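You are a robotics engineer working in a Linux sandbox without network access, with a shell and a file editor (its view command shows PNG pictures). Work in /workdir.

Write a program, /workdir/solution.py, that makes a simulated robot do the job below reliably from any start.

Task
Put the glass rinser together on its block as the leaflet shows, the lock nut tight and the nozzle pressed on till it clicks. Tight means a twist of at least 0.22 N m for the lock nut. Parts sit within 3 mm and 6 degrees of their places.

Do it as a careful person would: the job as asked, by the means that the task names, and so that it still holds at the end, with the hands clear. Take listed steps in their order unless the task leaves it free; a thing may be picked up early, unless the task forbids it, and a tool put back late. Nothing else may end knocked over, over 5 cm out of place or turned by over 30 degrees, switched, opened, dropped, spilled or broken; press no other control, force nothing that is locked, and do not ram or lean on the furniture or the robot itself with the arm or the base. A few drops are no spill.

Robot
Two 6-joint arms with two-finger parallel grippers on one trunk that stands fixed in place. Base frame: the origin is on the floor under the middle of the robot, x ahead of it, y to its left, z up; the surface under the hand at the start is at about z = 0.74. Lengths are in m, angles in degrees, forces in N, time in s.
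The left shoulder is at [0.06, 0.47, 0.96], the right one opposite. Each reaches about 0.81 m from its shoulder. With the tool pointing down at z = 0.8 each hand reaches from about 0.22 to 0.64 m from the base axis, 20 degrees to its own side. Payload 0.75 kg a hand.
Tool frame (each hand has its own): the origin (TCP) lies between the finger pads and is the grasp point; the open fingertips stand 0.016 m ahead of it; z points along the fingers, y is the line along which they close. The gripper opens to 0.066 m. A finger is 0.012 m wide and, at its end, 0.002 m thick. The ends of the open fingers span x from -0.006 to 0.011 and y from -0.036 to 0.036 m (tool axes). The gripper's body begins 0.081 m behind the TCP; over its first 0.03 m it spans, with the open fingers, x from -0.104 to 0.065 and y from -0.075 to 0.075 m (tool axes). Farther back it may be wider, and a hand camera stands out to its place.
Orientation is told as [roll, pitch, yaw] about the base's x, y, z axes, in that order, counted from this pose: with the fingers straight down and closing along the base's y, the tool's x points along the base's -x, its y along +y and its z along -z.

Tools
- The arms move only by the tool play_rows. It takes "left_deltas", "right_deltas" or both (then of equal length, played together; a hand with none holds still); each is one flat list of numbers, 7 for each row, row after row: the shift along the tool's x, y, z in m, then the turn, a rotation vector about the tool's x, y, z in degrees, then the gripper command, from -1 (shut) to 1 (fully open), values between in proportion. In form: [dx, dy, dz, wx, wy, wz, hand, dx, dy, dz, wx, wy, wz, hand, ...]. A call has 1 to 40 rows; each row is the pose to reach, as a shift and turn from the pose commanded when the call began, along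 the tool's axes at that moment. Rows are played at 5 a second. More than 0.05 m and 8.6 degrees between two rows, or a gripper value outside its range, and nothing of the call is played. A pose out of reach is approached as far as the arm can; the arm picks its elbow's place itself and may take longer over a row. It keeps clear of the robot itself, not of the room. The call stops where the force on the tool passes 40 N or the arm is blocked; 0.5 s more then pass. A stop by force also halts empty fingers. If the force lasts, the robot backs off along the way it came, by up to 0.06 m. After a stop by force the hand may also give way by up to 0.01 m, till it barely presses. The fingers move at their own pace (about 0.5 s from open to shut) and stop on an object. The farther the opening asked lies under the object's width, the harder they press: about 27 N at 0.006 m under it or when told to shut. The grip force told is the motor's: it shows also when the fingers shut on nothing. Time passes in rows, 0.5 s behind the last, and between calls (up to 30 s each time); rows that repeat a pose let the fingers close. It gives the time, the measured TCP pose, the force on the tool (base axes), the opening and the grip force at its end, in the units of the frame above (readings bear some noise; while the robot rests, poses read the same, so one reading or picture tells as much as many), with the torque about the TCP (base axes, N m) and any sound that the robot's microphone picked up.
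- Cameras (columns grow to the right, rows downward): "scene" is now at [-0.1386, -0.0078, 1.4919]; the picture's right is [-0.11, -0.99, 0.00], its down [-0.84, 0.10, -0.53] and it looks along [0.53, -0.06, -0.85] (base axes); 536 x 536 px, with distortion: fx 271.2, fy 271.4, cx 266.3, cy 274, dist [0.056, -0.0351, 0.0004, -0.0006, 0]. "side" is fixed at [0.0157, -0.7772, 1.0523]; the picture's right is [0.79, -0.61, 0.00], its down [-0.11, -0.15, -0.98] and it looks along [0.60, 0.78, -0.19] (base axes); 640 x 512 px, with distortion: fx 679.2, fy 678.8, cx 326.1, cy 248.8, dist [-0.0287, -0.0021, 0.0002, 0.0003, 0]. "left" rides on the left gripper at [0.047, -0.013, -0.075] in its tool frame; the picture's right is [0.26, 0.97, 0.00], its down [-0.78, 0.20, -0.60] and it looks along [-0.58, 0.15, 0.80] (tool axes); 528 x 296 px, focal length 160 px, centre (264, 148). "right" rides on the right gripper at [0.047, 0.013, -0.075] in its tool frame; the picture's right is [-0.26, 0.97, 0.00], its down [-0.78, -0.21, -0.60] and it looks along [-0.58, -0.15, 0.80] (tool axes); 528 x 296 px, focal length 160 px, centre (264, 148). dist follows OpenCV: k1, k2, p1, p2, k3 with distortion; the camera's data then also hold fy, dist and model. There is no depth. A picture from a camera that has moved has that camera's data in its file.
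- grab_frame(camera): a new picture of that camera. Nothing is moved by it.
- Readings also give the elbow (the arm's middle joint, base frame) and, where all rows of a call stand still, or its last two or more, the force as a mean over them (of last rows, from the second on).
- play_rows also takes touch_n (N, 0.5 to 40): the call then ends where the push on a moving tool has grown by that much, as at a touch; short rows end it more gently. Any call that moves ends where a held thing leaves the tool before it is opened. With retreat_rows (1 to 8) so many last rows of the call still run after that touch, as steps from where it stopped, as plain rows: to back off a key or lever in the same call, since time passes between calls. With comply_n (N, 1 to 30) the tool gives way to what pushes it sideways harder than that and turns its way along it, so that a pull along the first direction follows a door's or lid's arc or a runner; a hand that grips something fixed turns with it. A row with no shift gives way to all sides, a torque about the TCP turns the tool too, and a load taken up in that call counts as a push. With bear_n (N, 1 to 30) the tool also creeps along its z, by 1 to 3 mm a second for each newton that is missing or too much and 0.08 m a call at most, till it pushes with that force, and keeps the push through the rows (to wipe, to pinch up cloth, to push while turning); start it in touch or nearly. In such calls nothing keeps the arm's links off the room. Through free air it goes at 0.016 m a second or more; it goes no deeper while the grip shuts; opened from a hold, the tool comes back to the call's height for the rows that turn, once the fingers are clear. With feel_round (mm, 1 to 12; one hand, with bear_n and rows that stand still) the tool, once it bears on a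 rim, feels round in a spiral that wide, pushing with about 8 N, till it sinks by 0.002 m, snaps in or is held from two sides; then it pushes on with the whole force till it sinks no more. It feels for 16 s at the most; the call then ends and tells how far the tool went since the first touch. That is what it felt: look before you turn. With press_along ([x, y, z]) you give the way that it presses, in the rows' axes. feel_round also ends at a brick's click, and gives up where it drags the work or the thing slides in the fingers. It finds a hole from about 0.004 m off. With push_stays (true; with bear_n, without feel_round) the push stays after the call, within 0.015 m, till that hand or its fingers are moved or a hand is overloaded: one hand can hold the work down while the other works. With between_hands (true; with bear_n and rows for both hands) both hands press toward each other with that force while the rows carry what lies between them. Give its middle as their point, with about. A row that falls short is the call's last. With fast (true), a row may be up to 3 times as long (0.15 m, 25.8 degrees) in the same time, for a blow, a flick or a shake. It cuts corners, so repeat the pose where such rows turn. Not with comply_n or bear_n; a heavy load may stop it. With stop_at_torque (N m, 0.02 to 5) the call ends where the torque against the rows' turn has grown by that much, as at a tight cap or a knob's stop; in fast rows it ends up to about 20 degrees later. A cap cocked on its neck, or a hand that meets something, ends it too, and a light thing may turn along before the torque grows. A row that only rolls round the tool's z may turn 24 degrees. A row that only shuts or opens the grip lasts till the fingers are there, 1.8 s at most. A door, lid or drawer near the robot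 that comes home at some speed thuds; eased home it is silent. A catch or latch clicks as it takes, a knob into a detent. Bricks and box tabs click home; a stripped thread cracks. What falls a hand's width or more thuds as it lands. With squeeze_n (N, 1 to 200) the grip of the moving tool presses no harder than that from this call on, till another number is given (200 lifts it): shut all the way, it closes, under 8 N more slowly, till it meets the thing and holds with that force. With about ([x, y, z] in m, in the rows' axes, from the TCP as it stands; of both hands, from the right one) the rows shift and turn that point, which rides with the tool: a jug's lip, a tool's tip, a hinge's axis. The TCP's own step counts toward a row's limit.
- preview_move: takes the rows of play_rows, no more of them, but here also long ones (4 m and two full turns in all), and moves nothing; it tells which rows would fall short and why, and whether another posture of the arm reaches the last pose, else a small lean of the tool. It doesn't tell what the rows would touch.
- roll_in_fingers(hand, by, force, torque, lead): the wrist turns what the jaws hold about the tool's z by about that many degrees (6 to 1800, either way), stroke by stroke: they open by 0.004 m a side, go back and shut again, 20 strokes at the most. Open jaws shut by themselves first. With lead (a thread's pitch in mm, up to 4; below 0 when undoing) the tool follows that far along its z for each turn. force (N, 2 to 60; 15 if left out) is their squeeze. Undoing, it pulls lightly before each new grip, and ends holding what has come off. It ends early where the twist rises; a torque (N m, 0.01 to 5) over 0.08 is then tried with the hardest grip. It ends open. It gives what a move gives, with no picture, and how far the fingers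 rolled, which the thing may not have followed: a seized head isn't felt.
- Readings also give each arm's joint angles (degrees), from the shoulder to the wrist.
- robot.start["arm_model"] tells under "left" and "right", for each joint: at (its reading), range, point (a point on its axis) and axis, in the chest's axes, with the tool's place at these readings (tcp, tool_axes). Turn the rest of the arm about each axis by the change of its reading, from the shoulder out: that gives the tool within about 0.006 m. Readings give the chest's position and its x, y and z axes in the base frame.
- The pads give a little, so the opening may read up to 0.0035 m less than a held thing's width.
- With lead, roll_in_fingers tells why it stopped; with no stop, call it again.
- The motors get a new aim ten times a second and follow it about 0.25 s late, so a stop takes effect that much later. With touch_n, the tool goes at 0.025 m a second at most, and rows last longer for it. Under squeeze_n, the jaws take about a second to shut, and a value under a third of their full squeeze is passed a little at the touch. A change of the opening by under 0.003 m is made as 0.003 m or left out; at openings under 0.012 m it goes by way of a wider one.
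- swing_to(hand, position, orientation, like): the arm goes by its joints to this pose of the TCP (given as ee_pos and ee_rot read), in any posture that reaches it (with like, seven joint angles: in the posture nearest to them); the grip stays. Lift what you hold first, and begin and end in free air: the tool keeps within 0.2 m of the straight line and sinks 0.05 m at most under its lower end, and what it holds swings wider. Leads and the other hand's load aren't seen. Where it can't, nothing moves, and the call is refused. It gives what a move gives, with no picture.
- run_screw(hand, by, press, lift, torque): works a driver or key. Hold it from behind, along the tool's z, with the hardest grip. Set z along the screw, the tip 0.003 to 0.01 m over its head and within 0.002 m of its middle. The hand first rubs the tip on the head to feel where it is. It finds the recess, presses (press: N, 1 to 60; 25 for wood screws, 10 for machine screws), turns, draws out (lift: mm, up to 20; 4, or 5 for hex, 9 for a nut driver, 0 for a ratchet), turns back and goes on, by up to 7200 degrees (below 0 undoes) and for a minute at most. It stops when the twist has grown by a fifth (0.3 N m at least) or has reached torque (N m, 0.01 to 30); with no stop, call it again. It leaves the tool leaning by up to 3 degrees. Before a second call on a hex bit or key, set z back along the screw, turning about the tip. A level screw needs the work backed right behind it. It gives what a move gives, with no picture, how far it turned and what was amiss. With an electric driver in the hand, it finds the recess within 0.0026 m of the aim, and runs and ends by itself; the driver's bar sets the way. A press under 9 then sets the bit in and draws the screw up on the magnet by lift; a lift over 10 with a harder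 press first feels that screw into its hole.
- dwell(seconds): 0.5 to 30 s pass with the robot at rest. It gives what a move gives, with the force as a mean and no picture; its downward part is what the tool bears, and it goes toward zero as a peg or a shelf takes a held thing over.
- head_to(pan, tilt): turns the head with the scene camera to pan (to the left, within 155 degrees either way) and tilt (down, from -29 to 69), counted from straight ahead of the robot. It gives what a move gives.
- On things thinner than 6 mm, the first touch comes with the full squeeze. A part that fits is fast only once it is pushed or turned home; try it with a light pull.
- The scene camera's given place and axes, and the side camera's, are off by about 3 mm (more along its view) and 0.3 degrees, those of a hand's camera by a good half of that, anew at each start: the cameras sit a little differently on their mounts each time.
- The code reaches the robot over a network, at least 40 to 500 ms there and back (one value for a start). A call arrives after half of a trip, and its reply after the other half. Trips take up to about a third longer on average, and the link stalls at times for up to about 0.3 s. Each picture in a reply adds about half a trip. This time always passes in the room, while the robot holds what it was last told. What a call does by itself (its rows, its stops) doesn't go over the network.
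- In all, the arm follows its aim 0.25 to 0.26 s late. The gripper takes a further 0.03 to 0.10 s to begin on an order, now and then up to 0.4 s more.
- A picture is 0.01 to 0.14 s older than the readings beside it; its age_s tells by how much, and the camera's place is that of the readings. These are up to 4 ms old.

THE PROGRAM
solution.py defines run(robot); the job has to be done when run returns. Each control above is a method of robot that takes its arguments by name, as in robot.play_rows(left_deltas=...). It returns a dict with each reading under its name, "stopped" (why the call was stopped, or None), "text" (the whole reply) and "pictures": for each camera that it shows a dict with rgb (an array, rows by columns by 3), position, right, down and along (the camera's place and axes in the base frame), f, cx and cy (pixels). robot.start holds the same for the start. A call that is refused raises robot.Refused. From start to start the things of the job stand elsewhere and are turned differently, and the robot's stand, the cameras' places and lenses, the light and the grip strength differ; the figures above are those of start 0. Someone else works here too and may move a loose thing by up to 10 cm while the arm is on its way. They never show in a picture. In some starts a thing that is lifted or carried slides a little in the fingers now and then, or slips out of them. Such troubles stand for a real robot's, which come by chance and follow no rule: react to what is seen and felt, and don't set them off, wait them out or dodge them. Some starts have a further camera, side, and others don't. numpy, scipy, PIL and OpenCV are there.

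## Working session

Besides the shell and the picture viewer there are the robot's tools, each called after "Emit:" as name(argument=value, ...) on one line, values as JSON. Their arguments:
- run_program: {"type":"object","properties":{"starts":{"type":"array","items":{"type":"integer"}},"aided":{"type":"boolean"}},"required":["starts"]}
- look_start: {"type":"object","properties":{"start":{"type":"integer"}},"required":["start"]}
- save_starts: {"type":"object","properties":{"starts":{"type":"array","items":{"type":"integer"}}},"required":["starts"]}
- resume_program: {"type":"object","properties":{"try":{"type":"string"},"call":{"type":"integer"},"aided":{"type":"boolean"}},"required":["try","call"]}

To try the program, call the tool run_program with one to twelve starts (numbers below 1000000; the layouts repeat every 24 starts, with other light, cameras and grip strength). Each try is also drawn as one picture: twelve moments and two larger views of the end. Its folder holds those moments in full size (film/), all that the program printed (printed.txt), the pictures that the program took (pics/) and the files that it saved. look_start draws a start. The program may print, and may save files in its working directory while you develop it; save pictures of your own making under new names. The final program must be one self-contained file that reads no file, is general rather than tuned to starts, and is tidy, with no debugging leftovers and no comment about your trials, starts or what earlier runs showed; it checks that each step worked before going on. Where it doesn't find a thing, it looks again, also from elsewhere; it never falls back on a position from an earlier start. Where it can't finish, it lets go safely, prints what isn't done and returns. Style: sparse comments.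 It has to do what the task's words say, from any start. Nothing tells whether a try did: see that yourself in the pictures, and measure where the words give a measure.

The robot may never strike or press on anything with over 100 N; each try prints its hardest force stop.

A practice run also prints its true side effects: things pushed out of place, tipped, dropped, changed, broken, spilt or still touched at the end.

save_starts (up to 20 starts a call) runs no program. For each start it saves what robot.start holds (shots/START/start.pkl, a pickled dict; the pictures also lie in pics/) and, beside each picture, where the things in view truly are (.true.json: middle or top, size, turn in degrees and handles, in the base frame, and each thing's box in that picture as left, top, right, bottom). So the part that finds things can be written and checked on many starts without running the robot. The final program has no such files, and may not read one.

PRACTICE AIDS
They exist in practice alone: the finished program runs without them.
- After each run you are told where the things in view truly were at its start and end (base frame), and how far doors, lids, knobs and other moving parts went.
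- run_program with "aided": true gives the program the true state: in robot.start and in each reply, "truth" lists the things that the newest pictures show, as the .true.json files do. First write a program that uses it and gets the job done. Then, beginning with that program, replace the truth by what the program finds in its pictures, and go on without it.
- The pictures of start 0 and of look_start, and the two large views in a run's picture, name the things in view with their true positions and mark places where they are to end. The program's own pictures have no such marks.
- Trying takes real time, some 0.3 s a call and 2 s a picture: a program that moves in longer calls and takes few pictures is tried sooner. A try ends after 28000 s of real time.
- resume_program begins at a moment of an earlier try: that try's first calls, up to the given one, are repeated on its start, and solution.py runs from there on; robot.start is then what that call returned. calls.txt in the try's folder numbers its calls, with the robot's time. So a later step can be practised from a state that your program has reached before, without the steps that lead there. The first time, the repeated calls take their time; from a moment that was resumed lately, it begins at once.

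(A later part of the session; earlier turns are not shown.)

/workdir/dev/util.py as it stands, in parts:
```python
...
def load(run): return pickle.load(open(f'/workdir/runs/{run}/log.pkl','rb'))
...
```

Emit:
run_program(starts=[179,106,186,187,188,189,190,191,192,193,194,195], aided=true)

```text
start 179: the program ran to its end; ended at 1482 s after 616 calls; force stops 0; side effects: none; picture: runs/063_start179/film.png
truly, at the start (base frame, m): holding block middle [0.513, -0.01, 0.76], turned -90.0 degrees; valve body middle [0.643, 0.174, 0.769], turned 122.0 degrees; valve spring middle [0.637, 0.304, 0.753], turned 44.0 degrees; plunger middle [0.574, 0.272, 0.771], turned 21.0 degrees; rubber seal middle [0.538, 0.207, 0.755], turned -90.0 degrees; drip dish middle [0.588, -0.26, 0.754], turned -86.0 degrees; fibre washer middle [0.538, 0.129, 0.754], turned -90.0 degrees; rubber boot middle [0.475, 0.312, 0.752], turned -155.0 degrees; press star middle [0.461, -0.177, 0.76], turned -86.0 degrees; lock nut middle [0.607, 0.365, 0.746], turned 61.0 degrees; spray nozzle middle [0.46, -0.289, 0.756], turned -86.0 degrees; parts tray middle [0.531, -0.224, 0.751], turned -86.0 degrees
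truly, at the end (base frame, m): holding block middle [0.503, 0.005, 0.76], turned -99.0 degrees; valve body middle [0.503, 0.005, 0.791], turned 84.0 degrees; valve spring middle [0.503, 0.005, 0.791], turned 160.0 degrees; plunger middle [0.502, 0.004, 0.827], turned -6.0 degrees; rubber seal middle [0.503, 0.005, 0.798], turned -144.0 degrees; drip dish middle [0.503, 0.005, 0.81], turned -49.0 degrees; fibre washer middle [0.503, 0.005, 0.805], turned -58.0 degrees; rubber boot middle [0.502, 0.004, 0.827], turned -120.0 degrees; press star middle [0.505, 0.001, 0.839], turned -28.0 degrees; lock nut middle [0.503, 0.005, 0.813], turned 9.0 degrees; spray nozzle middle [0.502, 0.002, 0.856], turned -50.0 degrees; parts tray middle [0.531, -0.224, 0.751], turned -86.0 degrees; parts tray middle [0.534, 0.206, 0.748], turned -89.0 degrees
The rinser is together: the lock nut took 0.35 N m and the nozzle clicked.

start 106: the program ran to its end; ended at 1324 s after 647 calls; force stops 0; side effects: none; picture: runs/063_start106/film.png
truly, at the start (base frame, m): holding block middle [0.489, 0.084, 0.76], turned -92.0 degrees; valve body middle [0.431, 0.257, 0.769], turned -171.0 degrees; valve ball middle [0.413, 0.333, 0.75], turned -90.0 degrees; valve spring middle [0.479, 0.352, 0.753], turned -136.0 degrees; plunger middle [0.466, 0.438, 0.767], turned -138.0 degrees; rubber seal middle [0.538, 0.307, 0.755], turned -90.0 degrees; drip dish middle [0.593, -0.165, 0.754], turned -90.0 degrees; fibre washer middle [0.538, 0.229, 0.754], turned -90.0 degrees; rubber boot middle [0.606, 0.311, 0.752], turned -24.0 degrees; press star middle [0.472, -0.073, 0.76], turned -90.0 degrees; lock nut middle [0.568, 0.406, 0.75], turned 163.0 degrees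; spray nozzle middle [0.463, -0.185, 0.756], turned -90.0 degrees; parts tray middle [0.538, 0.305, 0.748], turned -90.0 degrees; parts tray middle [0.538, -0.125, 0.751], turned -90.0 degrees
truly, at the end (base frame, m): holding block middle [0.486, 0.074, 0.76], turned -86.0 degrees; valve body middle [0.486, 0.074, 0.791], turned 154.0 degrees; valve spring middle [0.485, 0.074, 0.791], turned 173.0 degrees; plunger middle [0.484, 0.073, 0.827], turned 154.0 degrees; rubber seal middle [0.485, 0.074, 0.798], turned -153.0 degrees; drip dish middle [0.485, 0.074, 0.81], turned -33.0 degrees; fibre washer middle [0.485, 0.074, 0.805], turned -63.0 degrees; rubber boot middle [0.485, 0.073, 0.827], turned -40.0 degrees; press star middle [0.484, 0.069, 0.839], turned -84.0 degrees; lock nut middle [0.486, 0.074, 0.813], turned 11.0 degrees; spray nozzle middle [0.483, 0.072, 0.856], turned -60.0 degrees; parts tray middle [0.537, 0.305, 0.748], turned -90.0 degrees; parts tray middle [0.541, -0.128, 0.751], turned -90.0 degrees
The rinser is together: the lock nut took 0.39 N m and the nozzle clicked.

start 186: the program ran to its end; ended at 1426 s after 640 calls; force stops 0; side effects: none; picture: runs/063_start186/film.png
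truly, at the start (base frame, m): holding block middle [0.452, -0.068, 0.76], turned 83.0 degrees; valve body middle [0.468, 0.183, 0.769], turned 97.0 degrees; valve ball middle [0.606, 0.307, 0.746], turned -57.0 degrees; valve spring middle [0.412, 0.263, 0.753], turned 162.0 degrees; plunger middle [0.516, 0.295, 0.767], turned 116.0 degrees; rubber seal middle [0.538, 0.157, 0.755], turned -90.0 degrees; drip dish middle [0.593, -0.315, 0.754], turned -90.0 degrees; fibre washer middle [0.538, 0.079, 0.754], turned -90.0 degrees; rubber boot middle [0.651, 0.184, 0.752], turned -45.0 degrees; press star middle [0.472, -0.223, 0.76], turned -90.0 degrees; lock nut middle [0.615, 0.251, 0.75], turned 164.0 degrees; spray nozzle middle [0.463, -0.335, 0.756], turned -90.0 degrees; parts tray middle [0.538, 0.155, 0.748], turned -90.0 degrees; parts tray middle [0.538, -0.275, 0.751], turned -90.0 degrees
truly, at the end (base frame, m): holding block middle [0.449, -0.059, 0.76], turned 83.0 degrees; valve body middle [0.449, -0.059, 0.791], turned 82.0 degrees; valve ball middle [0.45, -0.059, 0.776], turned -120.0 degrees; valve spring middle [0.449, -0.06, 0.791], turned -157.0 degrees; plunger middle [0.448, -0.06, 0.827], turned 52.0 degrees; rubber seal middle [0.449, -0.059, 0.798], turned -81.0 degrees; drip dish middle [0.448, -0.059, 0.81], turned -47.0 degrees; fibre washer middle [0.448, -0.06, 0.805], turned -57.0 degrees; rubber boot middle [0.448, -0.059, 0.827], turned -103.0 degrees; press star middle [0.448, -0.063, 0.839], turned -80.0 degrees; lock nut middle [0.449, -0.059, 0.813], turned 168.0 degrees; spray nozzle middle [0.446, -0.06, 0.856], turned -44.0 degrees; parts tray middle [0.538, -0.275, 0.751], turned -90.0 degrees; parts tray middle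 [0.538, 0.155, 0.748], turned -90.0 degrees
The rinser is together: the lock nut took 0.40 N m and the nozzle clicked.

start 187: the program ran to its end; ended at 1368 s after 659 calls; force stops 0; side effects: none; picture: runs/063_start187/film.png
truly, at the start (base frame, m): holding block middle [0.512, 0.044, 0.76], turned -90.0 degrees; valve body middle [0.651, 0.257, 0.769], turned 179.0 degrees; valve ball middle [0.448, 0.286, 0.75], turned -54.0 degrees; valve spring middle [0.497, 0.413, 0.749], turned 94.0 degrees; plunger middle [0.449, 0.411, 0.767], turned -119.0 degrees; rubber seal middle [0.538, 0.257, 0.755], turned -90.0 degrees; drip dish middle [0.593, -0.215, 0.754], turned -90.0 degrees; fibre washer middle [0.538, 0.179, 0.754], turned -90.0 degrees; rubber boot middle [0.58, 0.425, 0.748], turned -63.0 degrees; press star middle [0.472, -0.123, 0.76], turned -90.0 degrees; lock nut middle [0.62, 0.205, 0.75], turned -90.0 degrees; spray nozzle middle [0.463, -0.235, 0.756], turned -90.0 degrees; parts tray middle [0.538, -0.175, 0.751], turned -90.0 degrees
truly, at the end (base frame, m): holding block middle [0.506, 0.029, 0.76], turned -100.0 degrees; valve body middle [0.506, 0.029, 0.791], turned 139.0 degrees; valve ball middle [0.507, 0.029, 0.776], turned -73.0 degrees; valve spring middle [0.506, 0.029, 0.791], turned 67.0 degrees; plunger middle [0.504, 0.03, 0.827], turned -161.0 degrees; rubber seal middle [0.506, 0.029, 0.798], turned -157.0 degrees; drip dish middle [0.506, 0.029, 0.81], turned -61.0 degrees; fibre washer middle [0.506, 0.028, 0.805], turned -70.0 degrees; rubber boot middle [0.504, 0.029, 0.827], turned -125.0 degrees; press star middle [0.506, 0.028, 0.84], turned -36.0 degrees; lock nut middle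 [0.506, 0.029, 0.813], turned -145.0 degrees; spray nozzle middle [0.503, 0.03, 0.856], turned -65.0 degrees; parts tray middle [0.538, 0.255, 0.748], turned -90.0 degrees; parts tray middle [0.538, -0.175, 0.751], turned -90.0 degrees
The rinser is together: the lock nut took 0.32 N m and the nozzle clicked.

start 188: the program ran to its end; ended at 1555 s after 700 calls; force stops 0; side effects: none; picture: runs/063_start188/film.png
truly, at the start (base frame, m): holding block middle [0.543, -0.016, 0.76], turned 169.0 degrees; valve body middle [0.458, 0.135, 0.769], turned -90.0 degrees; valve spring middle [0.421, 0.194, 0.753], turned -111.0 degrees; plunger middle [0.426, 0.274, 0.771], turned -5.0 degrees; rubber seal middle [0.538, 0.207, 0.755], turned -90.0 degrees; drip dish middle [0.593, -0.265, 0.754], turned -90.0 degrees; fibre washer middle [0.538, 0.129, 0.754], turned -90.0 degrees; rubber boot middle [0.623, 0.192, 0.752], turned -143.0 degrees; press star middle [0.472, -0.173, 0.76], turned -90.0 degrees; lock nut middle [0.611, 0.308, 0.75], turned 95.0 degrees; spray nozzle middle [0.463, -0.285, 0.756], turned -90.0 degrees; parts tray middle [0.538, -0.225, 0.751], turned -90.0 degrees; parts tray middle [0.538, 0.205, 0.748], turned -90.0 degrees
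truly, at the end (base frame, m): holding block middle [0.536, 0.001, 0.76], turned 173.0 degrees; valve body middle [0.535, 0.001, 0.791], turned -128.0 degrees; valve spring middle [0.536, 0.001, 0.791], turned -169.0 degrees; plunger middle [0.535, 0.0, 0.827], turned -42.0 degrees; rubber seal middle [0.536, 0.001, 0.798], turned -59.0 degrees; drip dish middle [0.536, 0.001, 0.81], turned -53.0 degrees; fibre washer middle [0.535, 0.0, 0.805], turned -60.0 degrees; rubber boot middle [0.535, 0.0, 0.827], turned -154.0 degrees; press star middle [0.537, -0.004, 0.839], turned -55.0 degrees; lock nut middle [0.535, 0.001, 0.813], turned 118.0 degrees; spray nozzle middle [0.536, -0.002, 0.856], turned -50.0 degrees; parts tray middle [0.538, -0.225, 0.751], turned -90.0 degrees; parts tray middle [0.537, 0.207, 0.748], turned -90.0 degrees
The rinser is together: the lock nut took 0.52 N m and the nozzle clicked.

start 189: the program ran to its end; ended at 1343 s after 603 calls; force stops 0; side effects: none; picture: runs/063_start189/film.png
truly, at the start (base frame, m): holding block middle [0.502, -0.011, 0.76], turned -92.0 degrees; valve body middle [0.458, 0.135, 0.769], turned -90.0 degrees; valve ball middle [0.629, 0.276, 0.75], turned -70.0 degrees; valve spring middle [0.415, 0.224, 0.753], turned -107.0 degrees; plunger middle [0.498, 0.365, 0.767], turned -9.0 degrees; rubber seal middle [0.538, 0.207, 0.755], turned -90.0 degrees; drip dish middle [0.592, -0.272, 0.754], turned -95.0 degrees; fibre washer middle [0.538, 0.129, 0.754], turned -90.0 degrees; rubber boot middle [0.608, 0.212, 0.752], turned 78.0 degrees; press star middle [0.48, -0.17, 0.76], turned -95.0 degrees; lock nut middle [0.57, 0.367, 0.746], turned 172.0 degrees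; spray nozzle middle [0.461, -0.28, 0.756], turned -95.0 degrees; parts tray middle [0.541, -0.227, 0.751], turned -95.0 degrees; parts tray middle [0.538, 0.205, 0.748], turned -90.0 degrees
truly, at the end (base frame, m): holding block middle [0.495, 0.003, 0.76], turned -90.0 degrees; valve body middle [0.495, 0.003, 0.791], turned -92.0 degrees; valve ball middle [0.494, 0.004, 0.776], turned -102.0 degrees; valve spring middle [0.495, 0.003, 0.791], turned 132.0 degrees; plunger middle [0.495, 0.002, 0.827], turned -35.0 degrees; rubber seal middle [0.495, 0.004, 0.798], turned -82.0 degrees; drip dish middle [0.494, 0.003, 0.81], turned -53.0 degrees; fibre washer middle [0.495, 0.004, 0.805], turned -62.0 degrees; rubber boot middle [0.495, 0.002, 0.827], turned 62.0 degrees; press star middle [0.496, -0.003, 0.839], turned -85.0 degrees; lock nut middle [0.495, 0.003, 0.813], turned 112.0 degrees; spray nozzle middle [0.496, 0.0, 0.856], turned -56.0 degrees; parts tray middle [0.541, -0.227, 0.751], turned -95.0 degrees; parts tray middle [0.538, 0.205, 0.748], turned -90.0 degrees
The rinser is together: the lock nut took 0.36 N m and the nozzle clicked.

start 190: the program ran to its end; ended at 1351 s after 607 calls; force stops 0; side effects: none; picture: runs/063_start190/film.png
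truly, at the start (base frame, m): holding block middle [0.502, 0.041, 0.76], turned -97.0 degrees; valve body middle [0.458, 0.185, 0.769], turned -90.0 degrees; valve spring middle [0.419, 0.303, 0.753], turned -169.0 degrees; plunger middle [0.526, 0.319, 0.771], turned -163.0 degrees; rubber seal middle [0.538, 0.257, 0.755], turned -90.0 degrees; drip dish middle [0.593, -0.22, 0.754], turned -93.0 degrees; fibre washer middle [0.538, 0.179, 0.754], turned -90.0 degrees; rubber boot middle [0.562, 0.361, 0.752], turned 0.0 degrees; press star middle [0.477, -0.122, 0.76], turned -93.0 degrees; lock nut middle [0.626, 0.238, 0.75], turned -153.0 degrees; spray nozzle middle [0.463, -0.233, 0.756], turned -93.0 degrees; parts tray middle [0.541, -0.177, 0.751], turned -93.0 degrees; parts tray middle [0.538, 0.255, 0.748], turned -90.0 degrees
truly, at the end (base frame, m): holding block middle [0.497, 0.028, 0.76], turned -97.0 degrees; valve body middle [0.497, 0.028, 0.791], turned -97.0 degrees; valve spring middle [0.496, 0.028, 0.791], turned 107.0 degrees; plunger middle [0.495, 0.029, 0.827], turned 145.0 degrees; rubber seal middle [0.497, 0.028, 0.798], turned -155.0 degrees; drip dish middle [0.496, 0.028, 0.81], turned -58.0 degrees; fibre washer middle [0.497, 0.028, 0.805], turned -67.0 degrees; rubber boot middle [0.495, 0.029, 0.827], turned 24.0 degrees; press star middle [0.498, 0.028, 0.84], turned -35.0 degrees; lock nut middle [0.497, 0.028, 0.813], turned 151.0 degrees; spray nozzle middle [0.494, 0.03, 0.856], turned -62.0 degrees; parts tray middle [0.538, 0.255, 0.748], turned -90.0 degrees; parts tray middle [0.541, -0.177, 0.751], turned -93.0 degrees
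The rinser is together: the lock nut took 0.40 N m and the nozzle clicked.

start 191: the program ran to its end; ended at 2244 s after 870 calls; force stops 0; side effects: none; picture: runs/063_start191/film.png
truly, at the start (base frame, m): holding block middle [0.487, -0.006, 0.76], turned -85.0 degrees; valve body middle [0.423, 0.18, 0.769], turned 134.0 degrees; valve ball middle [0.657, 0.222, 0.75], turned 145.0 degrees; valve spring middle [0.477, 0.293, 0.753], turned -41.0 degrees; plunger middle [0.547, 0.366, 0.767], turned 88.0 degrees; rubber seal middle [0.538, 0.207, 0.755], turned -90.0 degrees; drip dish middle [0.591, -0.258, 0.754], turned -90.0 degrees; fibre washer middle [0.538, 0.129, 0.754], turned -90.0 degrees; rubber boot middle [0.601, 0.28, 0.752], turned 76.0 degrees; press star middle [0.47, -0.167, 0.76], turned -90.0 degrees; lock nut middle [0.598, 0.175, 0.75], turned -95.0 degrees; spray nozzle middle [0.461, -0.278, 0.756], turned -90.0 degrees; parts tray middle [0.536, -0.218, 0.751], turned -90.0 degrees; parts tray middle [0.538, 0.205, 0.748], turned -90.0 degrees
truly, at the end (base frame, m): holding block middle [0.342, 0.003, 0.76], turned -99.0 degrees; valve body middle [0.342, 0.003, 0.791], turned 78.0 degrees; valve ball middle [0.342, 0.002, 0.776], turned 53.0 degrees; valve spring middle [0.342, 0.003, 0.791], turned -61.0 degrees; plunger middle [0.333, -0.004, 0.832], turned 73.0 degrees; rubber seal middle [0.341, 0.003, 0.798], turned -151.0 degrees; drip dish middle [0.341, 0.003, 0.81], turned -54.0 degrees; fibre washer middle [0.341, 0.003, 0.805], turned -63.0 degrees; rubber boot middle [0.337, -0.001, 0.83], turned 72.0 degrees; press star middle [0.358, 0.012, 0.834], turned -38.0 degrees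; lock nut middle [0.342, 0.003, 0.813], turned -135.0 degrees; spray nozzle middle [0.461, -0.278, 0.756], turned -90.0 degrees; parts tray middle [0.536, -0.218, 0.751], turned -90.0 degrees; parts tray middle [0.538, 0.205, 0.748], turned -90.0 degrees
Stopped: the star is nowhere to be seen. Not done: fit the star, fit the nozzle, put the block back, check the rinser

start 192: the program ran to its end; ended at 1414 s after 662 calls; force stops 0; side effects: none; picture: runs/063_start192/film.png
truly, at the start (base frame, m): holding block middle [0.502, -0.051, 0.76], turned -92.0 degrees; valve body middle [0.458, 0.085, 0.769], turned -90.0 degrees; valve ball middle [0.579, 0.32, 0.746], turned -176.0 degrees; valve spring middle [0.523, 0.303, 0.749], turned -96.0 degrees; plunger middle [0.443, 0.169, 0.771], turned 10.0 degrees; rubber seal middle [0.538, 0.157, 0.755], turned -90.0 degrees; drip dish middle [0.599, -0.31, 0.754], turned -92.0 degrees; fibre washer middle [0.538, 0.079, 0.754], turned -90.0 degrees; rubber boot middle [0.437, 0.263, 0.752], turned -60.0 degrees; press star middle [0.482, -0.213, 0.76], turned -92.0 degrees; lock nut middle [0.643, 0.244, 0.75], turned -95.0 degrees; spray nozzle middle [0.469, -0.325, 0.756], turned -92.0 degrees; parts tray middle [0.546, -0.267, 0.751], turned -92.0 degrees; parts tray middle [0.538, 0.155, 0.748], turned -90.0 degrees
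truly, at the end (base frame, m): holding block middle [0.497, -0.038, 0.76], turned -88.0 degrees; valve body middle [0.496, -0.038, 0.791], turned -89.0 degrees; valve ball middle [0.497, -0.039, 0.776], turned 135.0 degrees; valve spring middle [0.496, -0.038, 0.791], turned -120.0 degrees; plunger middle [0.496, -0.037, 0.827], turned -3.0 degrees; rubber seal middle [0.496, -0.038, 0.798], turned -144.0 degrees; drip dish middle [0.496, -0.037, 0.81], turned -47.0 degrees; fibre washer middle [0.496, -0.038, 0.805], turned -57.0 degrees; rubber boot middle [0.496, -0.037, 0.827], turned -30.0 degrees; press star middle [0.493, -0.038, 0.84], turned -125.0 degrees; lock nut middle [0.496, -0.038, 0.813], turned -120.0 degrees; spray nozzle middle [0.495, -0.036, 0.856], turned -48.0 degrees; parts tray middle [0.546, -0.268, 0.751], turned -92.0 degrees; parts tray middle [0.538, 0.155, 0.748], turned -90.0 degrees
The rinser is together: the lock nut took 0.38 N m and the nozzle clicked.

start 193: the program ran to its end; ended at 1473 s after 619 calls; force stops 0; side effects: none; picture: runs/063_start193/film.png
truly, at the start (base frame, m): holding block middle [0.511, 0.049, 0.76], turned -92.0 degrees; valve body middle [0.477, 0.183, 0.769], turned -56.0 degrees; plunger middle [0.423, 0.304, 0.771], turned 132.0 degrees; rubber seal middle [0.538, 0.257, 0.755], turned -90.0 degrees; drip dish middle [0.594, -0.2, 0.754], turned -88.0 degrees; fibre washer middle [0.538, 0.179, 0.754], turned -90.0 degrees; rubber boot middle [0.396, 0.396, 0.748], turned 135.0 degrees; press star middle [0.47, -0.113, 0.76], turned -88.0 degrees; lock nut middle [0.579, 0.339, 0.75], turned -144.0 degrees; spray nozzle middle [0.465, -0.225, 0.756], turned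 -88.0 degrees; parts tray middle [0.538, -0.162, 0.751], turned -88.0 degrees; parts tray middle [0.538, 0.255, 0.748], turned -90.0 degrees
truly, at the end (base frame, m): holding block middle [0.507, 0.036, 0.76], turned -80.0 degrees; valve body middle [0.507, 0.036, 0.791], turned -80.0 degrees; plunger middle [0.508, 0.037, 0.827], turned 70.0 degrees; rubber seal middle [0.508, 0.036, 0.798], turned -153.0 degrees; drip dish middle [0.507, 0.036, 0.81], turned -47.0 degrees; fibre washer middle [0.508, 0.036, 0.805], turned -69.0 degrees; rubber boot middle [0.508, 0.037, 0.827], turned 85.0 degrees; press star middle [0.513, 0.036, 0.839], turned -17.0 degrees; lock nut middle [0.507, 0.036, 0.813], turned 141.0 degrees; spray nozzle middle [0.51, 0.037, 0.856], turned -70.0 degrees; parts tray middle [0.538, 0.255, 0.748], turned -90.0 degrees; parts tray middle [0.538, -0.162, 0.751], turned -88.0 degrees
The rinser is together: the lock nut took 0.39 N m and the nozzle clicked.

start 194: the program ran to its end; ended at 1434 s after 631 calls; force stops 0; side effects: none; picture: runs/063_start194/film.png
truly, at the start (base frame, m): holding block middle [0.483, 0.09, 0.76], turned 11.0 degrees; valve body middle [0.591, 0.405, 0.769], turned 143.0 degrees; valve ball middle [0.495, 0.394, 0.75], turned 151.0 degrees; valve spring middle [0.447, 0.243, 0.753], turned 145.0 degrees; plunger middle [0.653, 0.234, 0.771], turned -23.0 degrees; rubber seal middle [0.538, 0.307, 0.755], turned -90.0 degrees; drip dish middle [0.599, -0.169, 0.754], turned -89.0 degrees; fibre washer middle [0.538, 0.229, 0.754], turned -90.0 degrees; rubber boot middle [0.643, 0.324, 0.752], turned -95.0 degrees; press star middle [0.477, -0.079, 0.76], turned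 -89.0 degrees; lock nut middle [0.468, 0.47, 0.746], turned -30.0 degrees; spray nozzle middle [0.47, -0.191, 0.756], turned -89.0 degrees; parts tray middle [0.544, -0.13, 0.751], turned -89.0 degrees; parts tray middle [0.538, 0.305, 0.748], turned -90.0 degrees
truly, at the end (base frame, m): holding block middle [0.482, 0.081, 0.76], turned 9.0 degrees; valve body middle [0.481, 0.081, 0.791], turned 69.0 degrees; valve ball middle [0.482, 0.08, 0.776], turned 92.0 degrees; valve spring middle [0.481, 0.081, 0.791], turned 91.0 degrees; plunger middle [0.48, 0.082, 0.827], turned -80.0 degrees; rubber seal middle [0.481, 0.081, 0.798], turned -157.0 degrees; drip dish middle [0.481, 0.081, 0.81], turned -33.0 degrees; fibre washer middle [0.481, 0.081, 0.805], turned -64.0 degrees; rubber boot middle [0.48, 0.081, 0.827], turned -132.0 degrees; press star middle [0.483, 0.082, 0.84], turned 4.0 degrees; lock nut middle [0.481, 0.081, 0.813], turned -112.0 degrees; spray nozzle middle [0.478, 0.082, 0.856], turned -70.0 degrees; parts tray middle [0.538, 0.305, 0.748], turned -90.0 degrees; parts tray middle [0.544, -0.129, 0.751], turned -89.0 degrees
The rinser is together: the lock nut took 0.42 N m and the nozzle clicked.

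start 195: the program ran to its end; ended at 1340 s after 613 calls; force stops 0; side effects: none; picture: runs/063_start195/film.png
truly, at the start (base frame, m): holding block middle [0.462, 0.035, 0.76], turned -88.0 degrees; valve body middle [0.629, 0.265, 0.769], turned 142.0 degrees; valve ball middle [0.44, 0.286, 0.75], turned 61.0 degrees; valve spring middle [0.613, 0.202, 0.753], turned -159.0 degrees; plunger middle [0.61, 0.367, 0.771], turned 166.0 degrees; rubber seal middle [0.538, 0.257, 0.755], turned -90.0 degrees; drip dish middle [0.601, -0.216, 0.754], turned -87.0 degrees; fibre washer middle [0.538, 0.179, 0.754], turned -90.0 degrees; rubber boot middle [0.449, 0.419, 0.748], turned -179.0 degrees; press star middle [0.476, -0.13, 0.76], turned -87.0 degrees; lock nut middle [0.616, 0.423, 0.746], turned 20.0 degrees; spray nozzle middle [0.472, -0.242, 0.756], turned -87.0 degrees; parts tray middle [0.544, -0.178, 0.751], turned -87.0 degrees; parts tray middle [0.538, 0.255, 0.748], turned -90.0 degrees
truly, at the end (base frame, m): holding block middle [0.456, 0.023, 0.76], turned -86.0 degrees; valve body middle [0.456, 0.023, 0.791], turned 91.0 degrees; valve ball middle [0.457, 0.024, 0.776], turned -2.0 degrees; valve spring middle [0.456, 0.022, 0.791], turned 119.0 degrees; plunger middle [0.455, 0.023, 0.827], turned 120.0 degrees; rubber seal middle [0.456, 0.024, 0.798], turned -157.0 degrees; drip dish middle [0.456, 0.023, 0.81], turned -38.0 degrees; fibre washer middle [0.456, 0.024, 0.805], turned -91.0 degrees; rubber boot middle [0.455, 0.023, 0.827], turned 128.0 degrees; press star middle [0.451, 0.022, 0.839], turned -148.0 degrees; lock nut middle [0.456, 0.023, 0.813], turned -36.0 degrees; spray nozzle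 middle [0.453, 0.023, 0.856], turned -59.0 degrees; parts tray middle [0.538, 0.255, 0.748], turned -90.0 degrees; parts tray middle [0.545, -0.178, 0.751], turned -88.0 degrees
The rinser is together: the lock nut took 0.36 N m and the nozzle clicked.
```

```bash
cd /workdir; for d in runs/063_*; do echo == $d; sed -n '/STATE star_held/,/STATE nozzle/p' $d/dev.txt | grep -E "down|threaded|TRIAL|MISHAP" | head -40 | sed -E 's/^  down ([0-9]+) short ([-0-9.]+).*<star \[([0-9]+), (-?[0-9]+), ([0-9]+)\].*<plunger \[[-0-9, ]*, ([0-9]+)\] \[[0-9, ]*\] t([0-9]+).*/d\1 s\2 z\5 P\6 t\7/; s/^  threaded (-?[0-9]\.[0-9]{0,2}).*/T\1;/; s/^TRIAL (\[.*\]) (True|False) <plunger \[[-0-9, ]*, ([0-9]+)\] \[[0-9, ]*\] t([0-9]+).*/=> \1 \2 P\3 t\4 ##/' | tr '\n' ' ' | sed 's/##/\n/g' | cut -c1-260; echo; done
```

```text
== runs/063_start106
d6 s2.53 z853 P822 t1 T-0.39; => [2.1 2.1 0. ] False P827 t1 
 d6 s1.34 z853 P827 t1 T0.63; d14 s-1.725 z842 P827 t1 T0.79; => [-0.  0.  0.] True P827 t1 
 d6 s-0.2028 z852 P827 t2 T0.83; d14 s3.882 z846 P827 t2 T0.98; => [ 2.5 -2.5  0. ] True P827 t2 
 d6 s3.109 z854 P823 t0 T-0.58; => [0.  2.5 0. ] False P827 t0 
 d6 s2.558 z854 P827 t3 T0.53; d14 s1.609 z845 P827 t3 T0.98; 

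== runs/063_start179
d6 s3.426 z856 P825 t2 T-0.14; => [ 2.1 -2.1  0. ] False P827 t2 
 d6 s-0.6214 z852 P827 t4 T0.51; d14 s0.9021 z846 P827 t4 T0.80; => [0. 0. 0.] True P827 t4 
 d6 s1.877 z854 P823 t3 T-0.40; => [-2.5 -2.5  0. ] False P827 t3 
 d6 s-0.6427 z852 P827 t5 T0.50; d14 s1.348 z846 P827 t6 T0.74; => [ 2.5 -0.   0. ] True P827 t6 
 d6 s-0.3411 z852 P827 t4 T0.42; d14 s0.2021 z845 P827 t5 T0.82; 

== runs/063_start186
d6 s3.6 z854 P823 t2 T-0.63; => [-2.1 -2.1  0. ] False P827 t2 
 d6 s1.607 z852 P827 t1 T0.55; d14 s1.501 z843 P827 t1 T0.73; => [ 0. -0.  0.] True P827 t1 
 d6 s2.631 z853 P822 t3 T-0.92; => [-2.5  2.5  0. ] False P827 t3 
 d6 s2.257 z852 P827 t3 T0.36; d14 s2.611 z844 P827 t4 T0.69; => [-0.  -2.5  0. ] True P827 t4 
 d6 s4.439 z854 P824 t4 T-0.73; d6 s4.822 z855 P824 t2 T-0.75; d6 s2.788 z853 P822 t4 T-0.82; d6 s2.506 z853 P827 t2 T0.26; d14 s2.695 z845 P827 t2 T0.70; 

== runs/063_start187
d6 s2.057 z853 P827 t2 T0.35; d14 s-0.735 z843 P827 t3 T0.48; => [-0. -3.  0.] True P827 t3 
 d6 s1.361 z852 P827 t3 T0.46; d14 s2.222 z845 P827 t2 T0.60; => [0. 0. 0.] True P827 t2 
 d6 s0.3073 z852 P821 t2 T-1.30; => [-3.5  0.   0. ] False P827 t2 
 d6 s-1.139 z849 P827 t1 T0.57; d14 s-0.8534 z843 P827 t1 T0.53; => [ 1.8 -1.8  0. ] True P827 t1 
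 d6 s3.713 z854 P823 t1 T-1.17; d6 s3.419 z855 P824 t1 T-0.30; d6 s3.777 z855 P824 t2 T-1.01; d6 s-1.003 z851 P820 t4 T-1.26; d6 s-0.8373 z850 P827 t3 T0.61; d14 s-0.635 z842 P827 t3 T0.56; 

== runs/063_start188
d6 s1.068 z851 P820 t2 T-1.05; => [-2.1  2.1  0. ] False P827 t2 
 d6 s3.146 z853 P827 t2 T0.35; d14 s5.458 z847 P827 t2 T0.68; => [-0. -0.  0.] False P827 t3 
 d6 s4.264 z856 P825 t3 T-0.61; => [2.5 2.5 0. ] False P827 t3 
 d6 s4.394 z855 P824 t4 T-0.45; => [-2.5  0.   0. ] False P827 t3 
 d6 s0.9028 z851 P827 t3 T0.64; d14 s2.855 z846 P827 t3 T0.65; 

== runs/063_start189
d6 s3.251 z853 P822 t4 T-0.78; => [3. 0. 0.] False P827 t3 
 d6 s0.5974 z851 P827 t4 T0.58; d14 s-0.3452 z842 P827 t5 T0.57; => [-0.  0.  0.] True P827 t5 
 d6 s3.791 z855 P824 t5 T-0.13; => [-0.  -3.5  0. ] False P827 t4 
 d6 s4.373 z854 P823 t5 T-0.47; => [1.8 1.8 0. ] False P827 t5 
 d6 s1.669 z852 P827 t4 T0.49; d14 s3.006 z845 P827 t4 T0.70; 

== runs/063_start190
d6 s3.242 z854 P823 t4 T-0.44; => [3. 0. 0.] False P827 t4 
 d6 s-0.7303 z849 P827 t3 T0.70; d14 s0.9801 z844 P827 t4 T0.68; => [-0.  0.  0.] True P827 t4 
 d6 s1.112 z852 P822 t4 T-0.15; => [-0.  -3.5  0. ] False P827 t3 
 d6 s2.814 z853 P822 t4 T-0.96; => [1.8 1.8 0. ] False P827 t3 
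 d6 s0.132 z850 P827 t2 T0.71; d14 s-1.594 z842 P827 t4 T0.56; 

== runs/063_start191
d6 s2.131 z852 P821 t3 T-0.88; => [3. 0. 0.] False P827 t3 
 d6 s0.3413 z851 P827 t3 T0.59; d14 s-0.001213 z842 P827 t3 T0.60; => [-0.  0.  0.] True P827 t3 
 d6 s1.849 z853 P822 t4 T-0.28; => [-0.  -3.5  0. ] False P827 t4 
 d6 s0.7584 z851 P827 t7 T0.52; d14 s2.212 z842 P826 t7 T0.64; => [1.8 1.8 0. ] True P826 t7 
 d6 s-1.186 z852 P833 t62 T0.24; d14 s3.65 z848 P832 t68 T-0.03; MISHAP the star is not in its place MISHAP the star has been moved 

== runs/063_start192
d6 s3.932 z857 P826 t3 T-0.38; => [2.1 2.1 0. ] False P827 t3 
 d6 s-2.625 z851 P827 t3 T0.88; d14 s-0.2102 z845 P827 t3 T1.04; => [-0.  0.  0.] True P827 t3 
 d6 s3.329 z856 P825 t4 T-0.34; => [ 2.5 -2.5  0. ] False P827 t3 
 d6 s1.505 z855 P823 t3 T-0.52; => [0.  2.5 0. ] False P827 t2 
 d6 s-0.4087 z853 P827 t3 T0.11; d14 s-1.698 z843 P827 t4 T1.05; 

== runs/063_start193
d6 s3.467 z857 P826 t5 T-0.11; => [-2.1 -2.1  0. ] False P827 t4 
 d6 s1.783 z854 P827 t4 T0.35; d14 s-0.7988 z843 P827 t5 T0.64; => [ 0. -0.  0.] True P827 t5 
 d6 s2.589 z855 P824 t6 T-1.10; => [-2.5  2.5  0. ] False P827 t4 
 d6 s1.132 z854 P827 t4 T0.43; d14 s0.4334 z845 P827 t6 T0.68; => [-0.  -2.5  0. ] True P827 t6 
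 d6 s0.3507 z853 P827 t4 T0.48; d14 s1.703 z846 P827 t5 T0.67; 

== runs/063_start194
d6 s-0.1543 z848 P827 t3 T0.16; d14 s-0.8641 z840 P826 t3 T0.09; => [-0. -3.  0.] True P826 t3 
 d6 s2.513 z849 P827 t6 T0.15; d14 s2.096 z842 P827 t6 T0.10; => [0. 0. 0.] True P827 t6 
 d6 s6.742 z856 P825 t5 T-0.68; => [-3.5  0.   0. ] False P827 t5 
 d6 s2.092 z850 P826 t5 T0.50; d14 s3.792 z847 P824 t5 T0.57; => [ 1.8 -1.8  0. ] True P824 t5 
 d6 s-2.082 z848 P827 t4 T0.44; d14 s0.8038 z842 P827 t6 T0.42; 

== runs/063_start195
d6 s3.537 z855 P824 t2 T-0.84; => [0. 3. 0.] False P827 t2 
 d6 s1.954 z854 P827 t1 T-0.04; d14 s2.007 z846 P827 t1 T0.95; => [-0. -0.  0.] True P827 t1 
 d6 s2.54 z855 P824 t2 T-0.66; => [ 3.5 -0.   0. ] False P827 t2 
 d6 s0.4524 z853 P822 t4 T-0.85; => [-1.8  1.8  0. ] False P827 t3 
 d6 s-1.303 z851 P827 t2 T0.78; d14 s-0.2849 z843 P827 t2 T0.83; 
```

View /workdir/runs/063_start190/film.png

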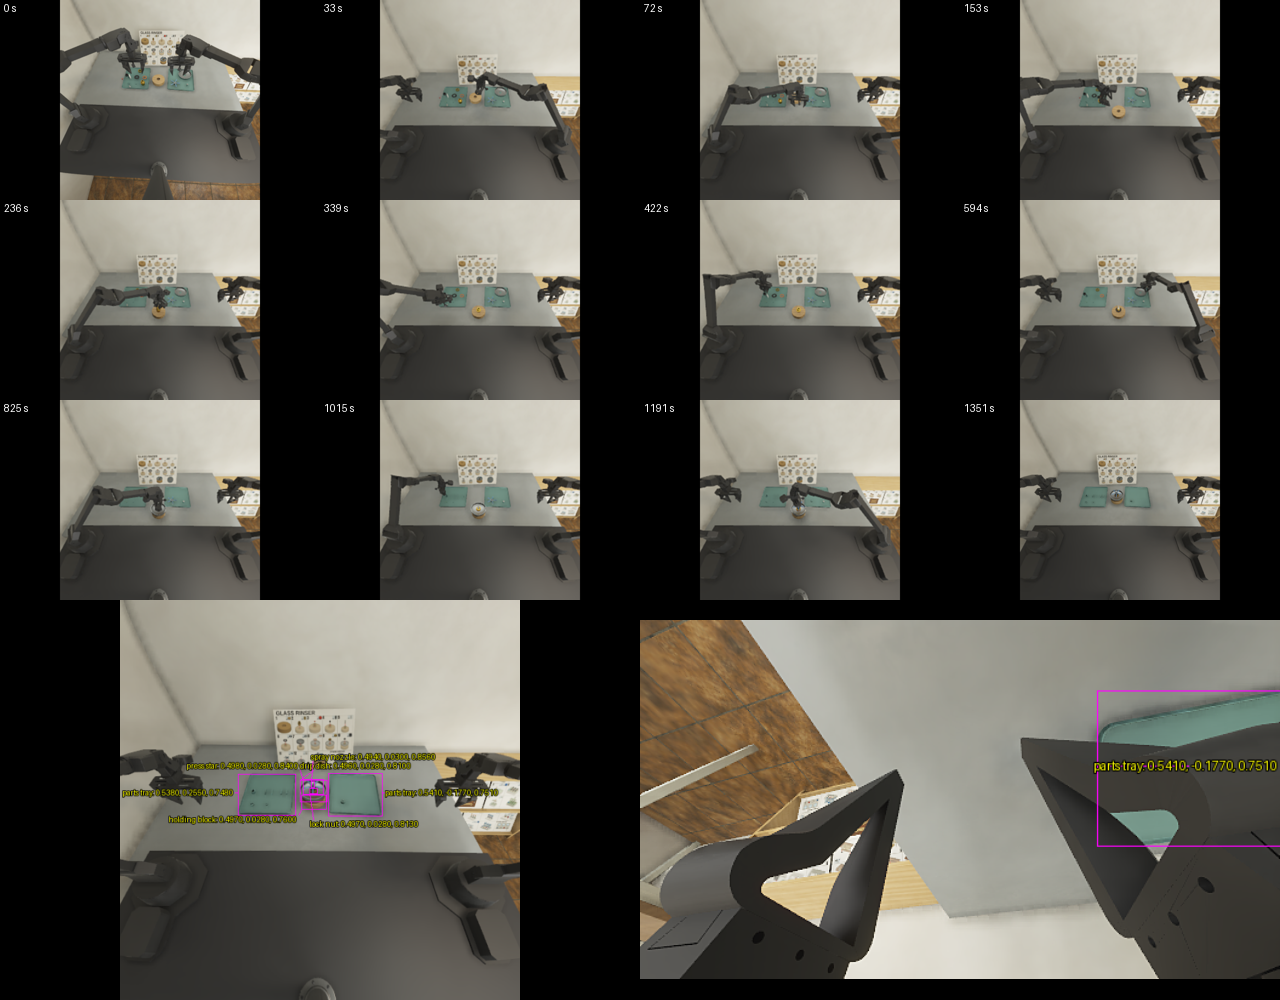

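```bash
cd /workdir; sed -n 60,120p src/grasp.py; grep -E "lifted" runs/063_start191/dev.txt; ls src/exp*.py | xargs grep -l nozzle; python3 - <<'EOF'
import pickle,glob,numpy as np
for d in sorted(glob.glob('/workdir/runs/06[13]_start*')):
    L=pickle.load(open(d+'/log.pkl','rb')); T={}
    for e in L:
        for t in e[2].get('truth',[]): T[t['name']]=t
    b=np.array(T['valve body']['centre'])
    print(d[-3:],' '.join('%s %s t%s'%(n[-4:],((np.array(T[n]['centre'])-b)*1e3).round(1)[:2],T[n]['tilt']) for n in ('plunger','rubber boot','press star','spray nozzle')))
print(T['spray nozzle'])
EOF
```

```text
def setting(arm, held, p, yaws=np.arange(0, 360, 10) * DEG):
    """The easiest turn in which the hand can lower a part upright through p, and its strain."""
    strains = [max(strain(arm, frame(rot_z(yaw), p + UP * z) @ inverse(held)) for z in (0.012, -0.012)) for yaw in yaws]
    return rot_z(yaws[np.argmin(strains)]), min(strains)


def holds(hand, thing):
    """Tool poses in the part's own frame, with the pads on it."""
    pad = UP * PARTS[thing.name].pad * MM
    for yaw in np.arange(0, 360, 72 if thing.name == 'star' else 10) * DEG:
        out = {'dish': [0, 0.0606 * SIDE[hand], 0], 'star': [0.023, 0, 0]}.get(thing.name, [0, 0, 0])
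        for lean in np.arange(-20, 45, 4) if upright(thing.pose) else np.arange(-135, 136, 5):
            yield tool_pose(pad + rot_z(yaw) @ out, yaw, lean * DEG) @ frame(p=-PAD)


def fit_to_mount(arm, name, hold, leeway=0):
    """Whether the part can go on the stack as it is held."""
    most = {'nozzle': 10, 'spring': 58, 'plunger': 58, 'body': 58, 'boot': 52}.get(name, 45) + leeway
    return slant(hold) < most * DEG and setting(arm, inverse(hold), STATION + UP * PARTS[name].entry * MM)[1] < 20 + leeway


def best_hold(arm, thing, bench, clear_of_floor):
    """The hold and the opening that keep the hand farthest from other things, at the least lean."""
    width, options = PARTS[thing.name].width * MM, []
    floor = bench.floor(thing.middle[None], thing.name)[0]
    points = bench.obstacles(thing)
    points = points[near(thing.middle, 0.2, points)]
    for gap, gap_cost in ((6 * MM, 0), (3.5 * MM, 4)):
        opening = max(width + 2 * gap, 13 * MM)
        pieces = gripper(width, opening)
        planes = [ConvexHull(piece).equations for piece in pieces]
        for hold, aside in product(holds(arm.hand, thing), (0, -2.5, 2.5)):
            T = thing.pose @ hold @ frame(p=[aside * MM, 0, 0])
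            if slant(T) < 45 * DEG and abs(T[2, 1]) < 0.4:
                lift = max(floor + clear_of_floor - apply(T, np.vstack(pieces[:2]))[:, 2].min(), 0)
                T = shifted(T, UP * lift)
                cost = (max(strain(arm, T), strain(arm, shifted(T, UP * 0.02))) + 30 * abs(T[2, 1]) + gap_cost +
                        (0.1 * slant(T) + 0.2 * slant(hold)) / DEG + 0.4 * (lift / MM) ** 2 + 2 * abs(aside))
                if cost < np.inf and apply(T, np.vstack(pieces[2:]))[:, 2].min() > floor + 8 * MM:
                    options.append((cost, T, opening, planes))
    best = np.inf, None, None
    for cost, T, opening, planes in sorted(options, key=lambda option: option[0]):
        if cost > best[0]:
            break
        seen, hold = apply(inverse(T), points), inverse(thing.pose) @ T
        clear = min((seen @ p[:, :3].T + p[:, 3]).max(1).min() - 3 * MM * (k > 1) for k, p in enumerate(planes))
        cost += 1.5 * max(5 - clear / MM, 0) ** 2
        if cost < best[0]:
            cost += 25 * (not fit_to_mount(arm, thing.name, hold))
        if cost < best[0]:
            best = cost, hold, opening
            info = clear / MM, slant(T) / DEG, slant(hold) / DEG, joints(arm.hand, T)[5] / DEG, opening / MM, apply(hold, PAD) / MM  # dev
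    if best[1] is None:
        raise Mishap(f'the {thing.name} lies out of reach')
    say('  hold cost', best[0], 'clear, slant, lean, q5, opening, pad', *info)  # dev
    return best[1:]
  lifted <plunger [343, 4, 827] [799, 854] t4 y48.0> <boot [343, 4, 827] [819, 835] t0 y62.0>
  lifted <plunger [345, 8, 843] [816, 871] t3 y48.0> <boot [345, 7, 827] [819, 835] t0 y59.0>
src/exp11.py
src/exp12.py
src/exp13.py
src/exp16.py
src/exp17.py
src/exp18.py
src/exp19.py
src/exp20.py
src/exp25.py
src/exp3.py
src/exp6.py
src/exp8.py
src/exp9.py
162 nger [1. 1.] t3 boot [0. 0.] t2 star [ 4. -2.] t3 zzle [2. 1.] t3
163 nger [1. 1.] t3 boot [1. 0.] t0 star [6. 0.] t3 zzle [3. 1.] t3
164 nger [ 0. -1.] t4 boot [ 0. -1.] t0 star [ 1. -6.] t4 zzle [ 0. -3.] t3
165 nger [1. 1.] t4 boot [1. 1.] t0 star [5. 1.] t4 zzle [2. 2.] t4
166 nger [ 0. -1.] t3 boot [-1. -1.] t0 star [-2. -6.] t3 zzle [-1. -3.] t3
167 nger [ 0. -2.] t3 boot [ 0. -1.] t0 star [ 3. -4.] t3 zzle [ 0. -3.] t3
168 nger [0. 1.] t4 boot [0. 1.] t0 star [4. 1.] t4 zzle [0. 3.] t3
169 nger [ 0. -1.] t3 boot [ 0. -1.] t0 star [-3. -5.] t3 zzle [-1. -3.] t4
170 nger [1. 0.] t3 boot [1. 0.] t0 star [ 4. -3.] t3 zzle [3. 0.] t3
171 nger [-1.  0.] t3 boot [-1.  0.] t0 star [-5. -3.] t3 zzle [-3. -1.] t3
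172 nger [ 1. -1.] t3 boot [ 0. -1.] t0 star [ 1. -6.] t3 zzle [ 1. -3.] t4
173 nger [0. 1.] t4 boot [0. 1.] t0 star [3. 1.] t3 zzle [0. 3.] t3
106 nger [-2. -1.] t4 boot [-1. -1.] t0 star [-2. -5.] t4 zzle [-3. -2.] t5
179 nger [-1. -1.] t3 boot [-1. -1.] t0 star [ 2. -4.] t3 zzle [-1. -3.] t3
186 nger [-1. -1.] t3 boot [-1.  0.] t0 star [-1. -4.] t3 zzle [-3. -1.] t3
187 nger [-2.  1.] t3 boot [-2.  0.] t0 star [ 0. -1.] t3 zzle [-3.  1.] t3
188 nger [ 0. -1.] t3 boot [ 0. -1.] t0 star [ 2. -5.] t3 zzle [ 1. -3.] t3
189 nger [ 0. -1.] t3 boot [ 0. -1.] t0 star [ 1. -6.] t3 zzle [ 1. -3.] t4
190 nger [-2.  1.] t4 boot [-2.  1.] t0 star [1. 0.] t4 zzle [-3.  2.] t4
191 nger [-9. -7.] t66 boot [-5. -4.] t60 star [16.  9.] t36 zzle [ 119. -281.] t0
192 nger [0. 1.] t3 boot [0. 1.] t0 star [-3.  0.] t3 zzle [-1.  2.] t3
193 nger [1. 1.] t3 boot [1. 1.] t0 star [6. 0.] t3 zzle [3. 1.] t3
194 nger [-1.  1.] t4 boot [-1.  0.] t0 star [2. 1.] t4 zzle [-3.  1.] t3
195 nger [-1.  0.] t3 boot [-1.  0.] t0 star [-5. -1.] t3 zzle [-3.  0.] t4
{'name': 'spray nozzle', 'centre': [0.453, 0.023, 0.856], 'size': [0.017, 0.017, 0.024], 'yaw': -59.0, 'tilt': 4, 'foot_top_z': [0.843, 0.869]}
```

```bash
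cd /workdir/src; cat exp25.py; grep -l "TRIAL\|UPRIGHT" ../runs/0[45]*/dev.txt | tr '\n' ' '; for f in $(grep -l "_trial\|def _" ../runs/0[45]*/solution.py | xargs grep -lF "$(sed -n 3p exp25.py)"); do d=$(dirname $f); echo $d; tail -40 $d/dev.txt | grep -v settle | cut -c1-200 | tail -24; done
```

```text
def _rel(s, tag):
    s.look(); T = TRUTH; ax = np.array(T['nut']['centre'])
    say('REL', tag, s.arm.reply['time_s'], *[(n, ((np.array(T[n]['centre']) - ax) * 1e3).round().astype(int).tolist(), T[n]['tilt'], T[n]['yaw']) for n in ('nozzle', 'plunger', 'boot')])
def _chk(s):
    s.view_stack(); s.follow_stack(); arm = s.arm; _rel(s, 'start')
    for rep in range(2):
        for aside in (-45, 45):
            p = s.axis + UP * 0.114
            T = facing(arm.hand, p, PAD[2], yaw=bearing(arm.hand, p) + aside * DEG)
            arm.opening = 0.032
            s.travel(shifted(T, UP * 0.01))
            arm.settle(T, PAD, 0.5 * MM, UP * 0.008)
            arm.grip(0, squeeze_n=5); _rel(s, 'pinched %d slant %d' % (aside, slant(T) / DEG))
            arm.grip(0.032); _rel(s, 'open')
            s.rise(); _rel(s, 'risen')
        for k in range(3):
            arm.command('dwell', seconds=10); _rel(s, 'dwell')
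    raise SystemExit
Job.check_rinser = _chk
../runs/046_start100/dev.txt ../runs/047_start93/dev.txt ../runs/048_start90/dev.txt ../runs/055_start148
REL pinched -45 slant 14 1188 ('nozzle', [-3, 2, 43], 4, -58.0) ('plunger', [-2, 0, 14], 4, 135.0) ('boot', [-1, 0, 14], 0, 134.0)
REL open 1189 ('nozzle', [-3, 2, 43], 4, -58.0) ('plunger', [-2, 0, 14], 4, 135.0) ('boot', [-1, 0, 14], 0, 134.0)
REL risen 1191 ('nozzle', [-3, 2, 43], 4, -58.0) ('plunger', [-2, 0, 14], 4, 135.0) ('boot', [-1, 0, 14], 0, 134.0)
REL pinched 45 slant 14 1216 ('nozzle', [-1, -2, 43], 1, -65.0) ('plunger', [0, -1, 14], 2, 129.0) ('boot', [-1, -1, 14], 0, 134.0)
REL open 1217 ('nozzle', [-3, 0, 43], 3, -64.0) ('plunger', [-1, 0, 14], 3, 129.0) ('boot', [-1, -1, 14], 0, 134.0)
REL risen 1219 ('nozzle', [-3, 0, 43], 3, -64.0) ('plunger', [-1, 0, 14], 3, 129.0) ('boot', [-1, -1, 14], 0, 134.0)
REL dwell 1229 ('nozzle', [-3, 0, 43], 3, -64.0) ('plunger', [-1, 0, 14], 3, 129.0) ('boot', [-1, -1, 14], 0, 134.0)
REL dwell 1240 ('nozzle', [-3, 0, 43], 3, -64.0) ('plunger', [-1, 0, 14], 3, 129.0) ('boot', [-1, -1, 14], 0, 134.0)
REL dwell 1251 ('nozzle', [-3, 0, 43], 3, -64.0) ('plunger', [-1, 0, 14], 3, 129.0) ('boot', [-1, -1, 14], 0, 134.0)
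REL pinched -45 slant 14 1261 ('nozzle', [-2, 1, 43], 3, -64.0) ('plunger', [-1, 0, 14], 3, 129.0) ('boot', [-1, 0, 14], 0, 135.0)
REL open 1262 ('nozzle', [-2, 2, 43], 3, -64.0) ('plunger', [-1, 1, 14], 3, 130.0) ('boot', [-1, 0, 14], 0, 134.0)
REL risen 1264 ('nozzle', [-2, 2, 43], 3, -63.0) ('plunger', [-1, 1, 14], 3, 130.0) ('boot', [-1, 0, 14], 0, 134.0)
REL pinched 45 slant 14 1284 ('nozzle', [-3, -1, 43], 2, -62.0) ('plunger', [-1, -1, 14], 3, 131.0) ('boot', [-1, -1, 14], 0, 135.0)
REL open 1286 ('nozzle', [-3, 0, 43], 3, -62.0) ('plunger', [-2, 0, 14], 3, 132.0) ('boot', [-1, 0, 14], 0, 135.0)
REL risen 1288 ('nozzle', [-3, 0, 43], 3, -62.0) ('plunger', [-2, 0, 14], 3, 132.0) ('boot', [-1, 0, 14], 0, 135.0)
REL dwell 1298 ('nozzle', [-3, 0, 43], 3, -62.0) ('plunger', [-2, 0, 14], 3, 132.0) ('boot', [-1, 0, 14], 0, 135.0)
REL dwell 1309 ('nozzle', [-3, 0, 43], 3, -62.0) ('plunger', [-2, 0, 14], 3, 132.0) ('boot', [-1, 0, 14], 0, 135.0)
REL dwell 1320 ('nozzle', [-3, 0, 43], 3, -62.0) ('plunger', [-2, 0, 14], 3, 132.0) ('boot', [-1, 0, 14], 0, 135.0)
MB 114 wall 179 sim 1319.8
```

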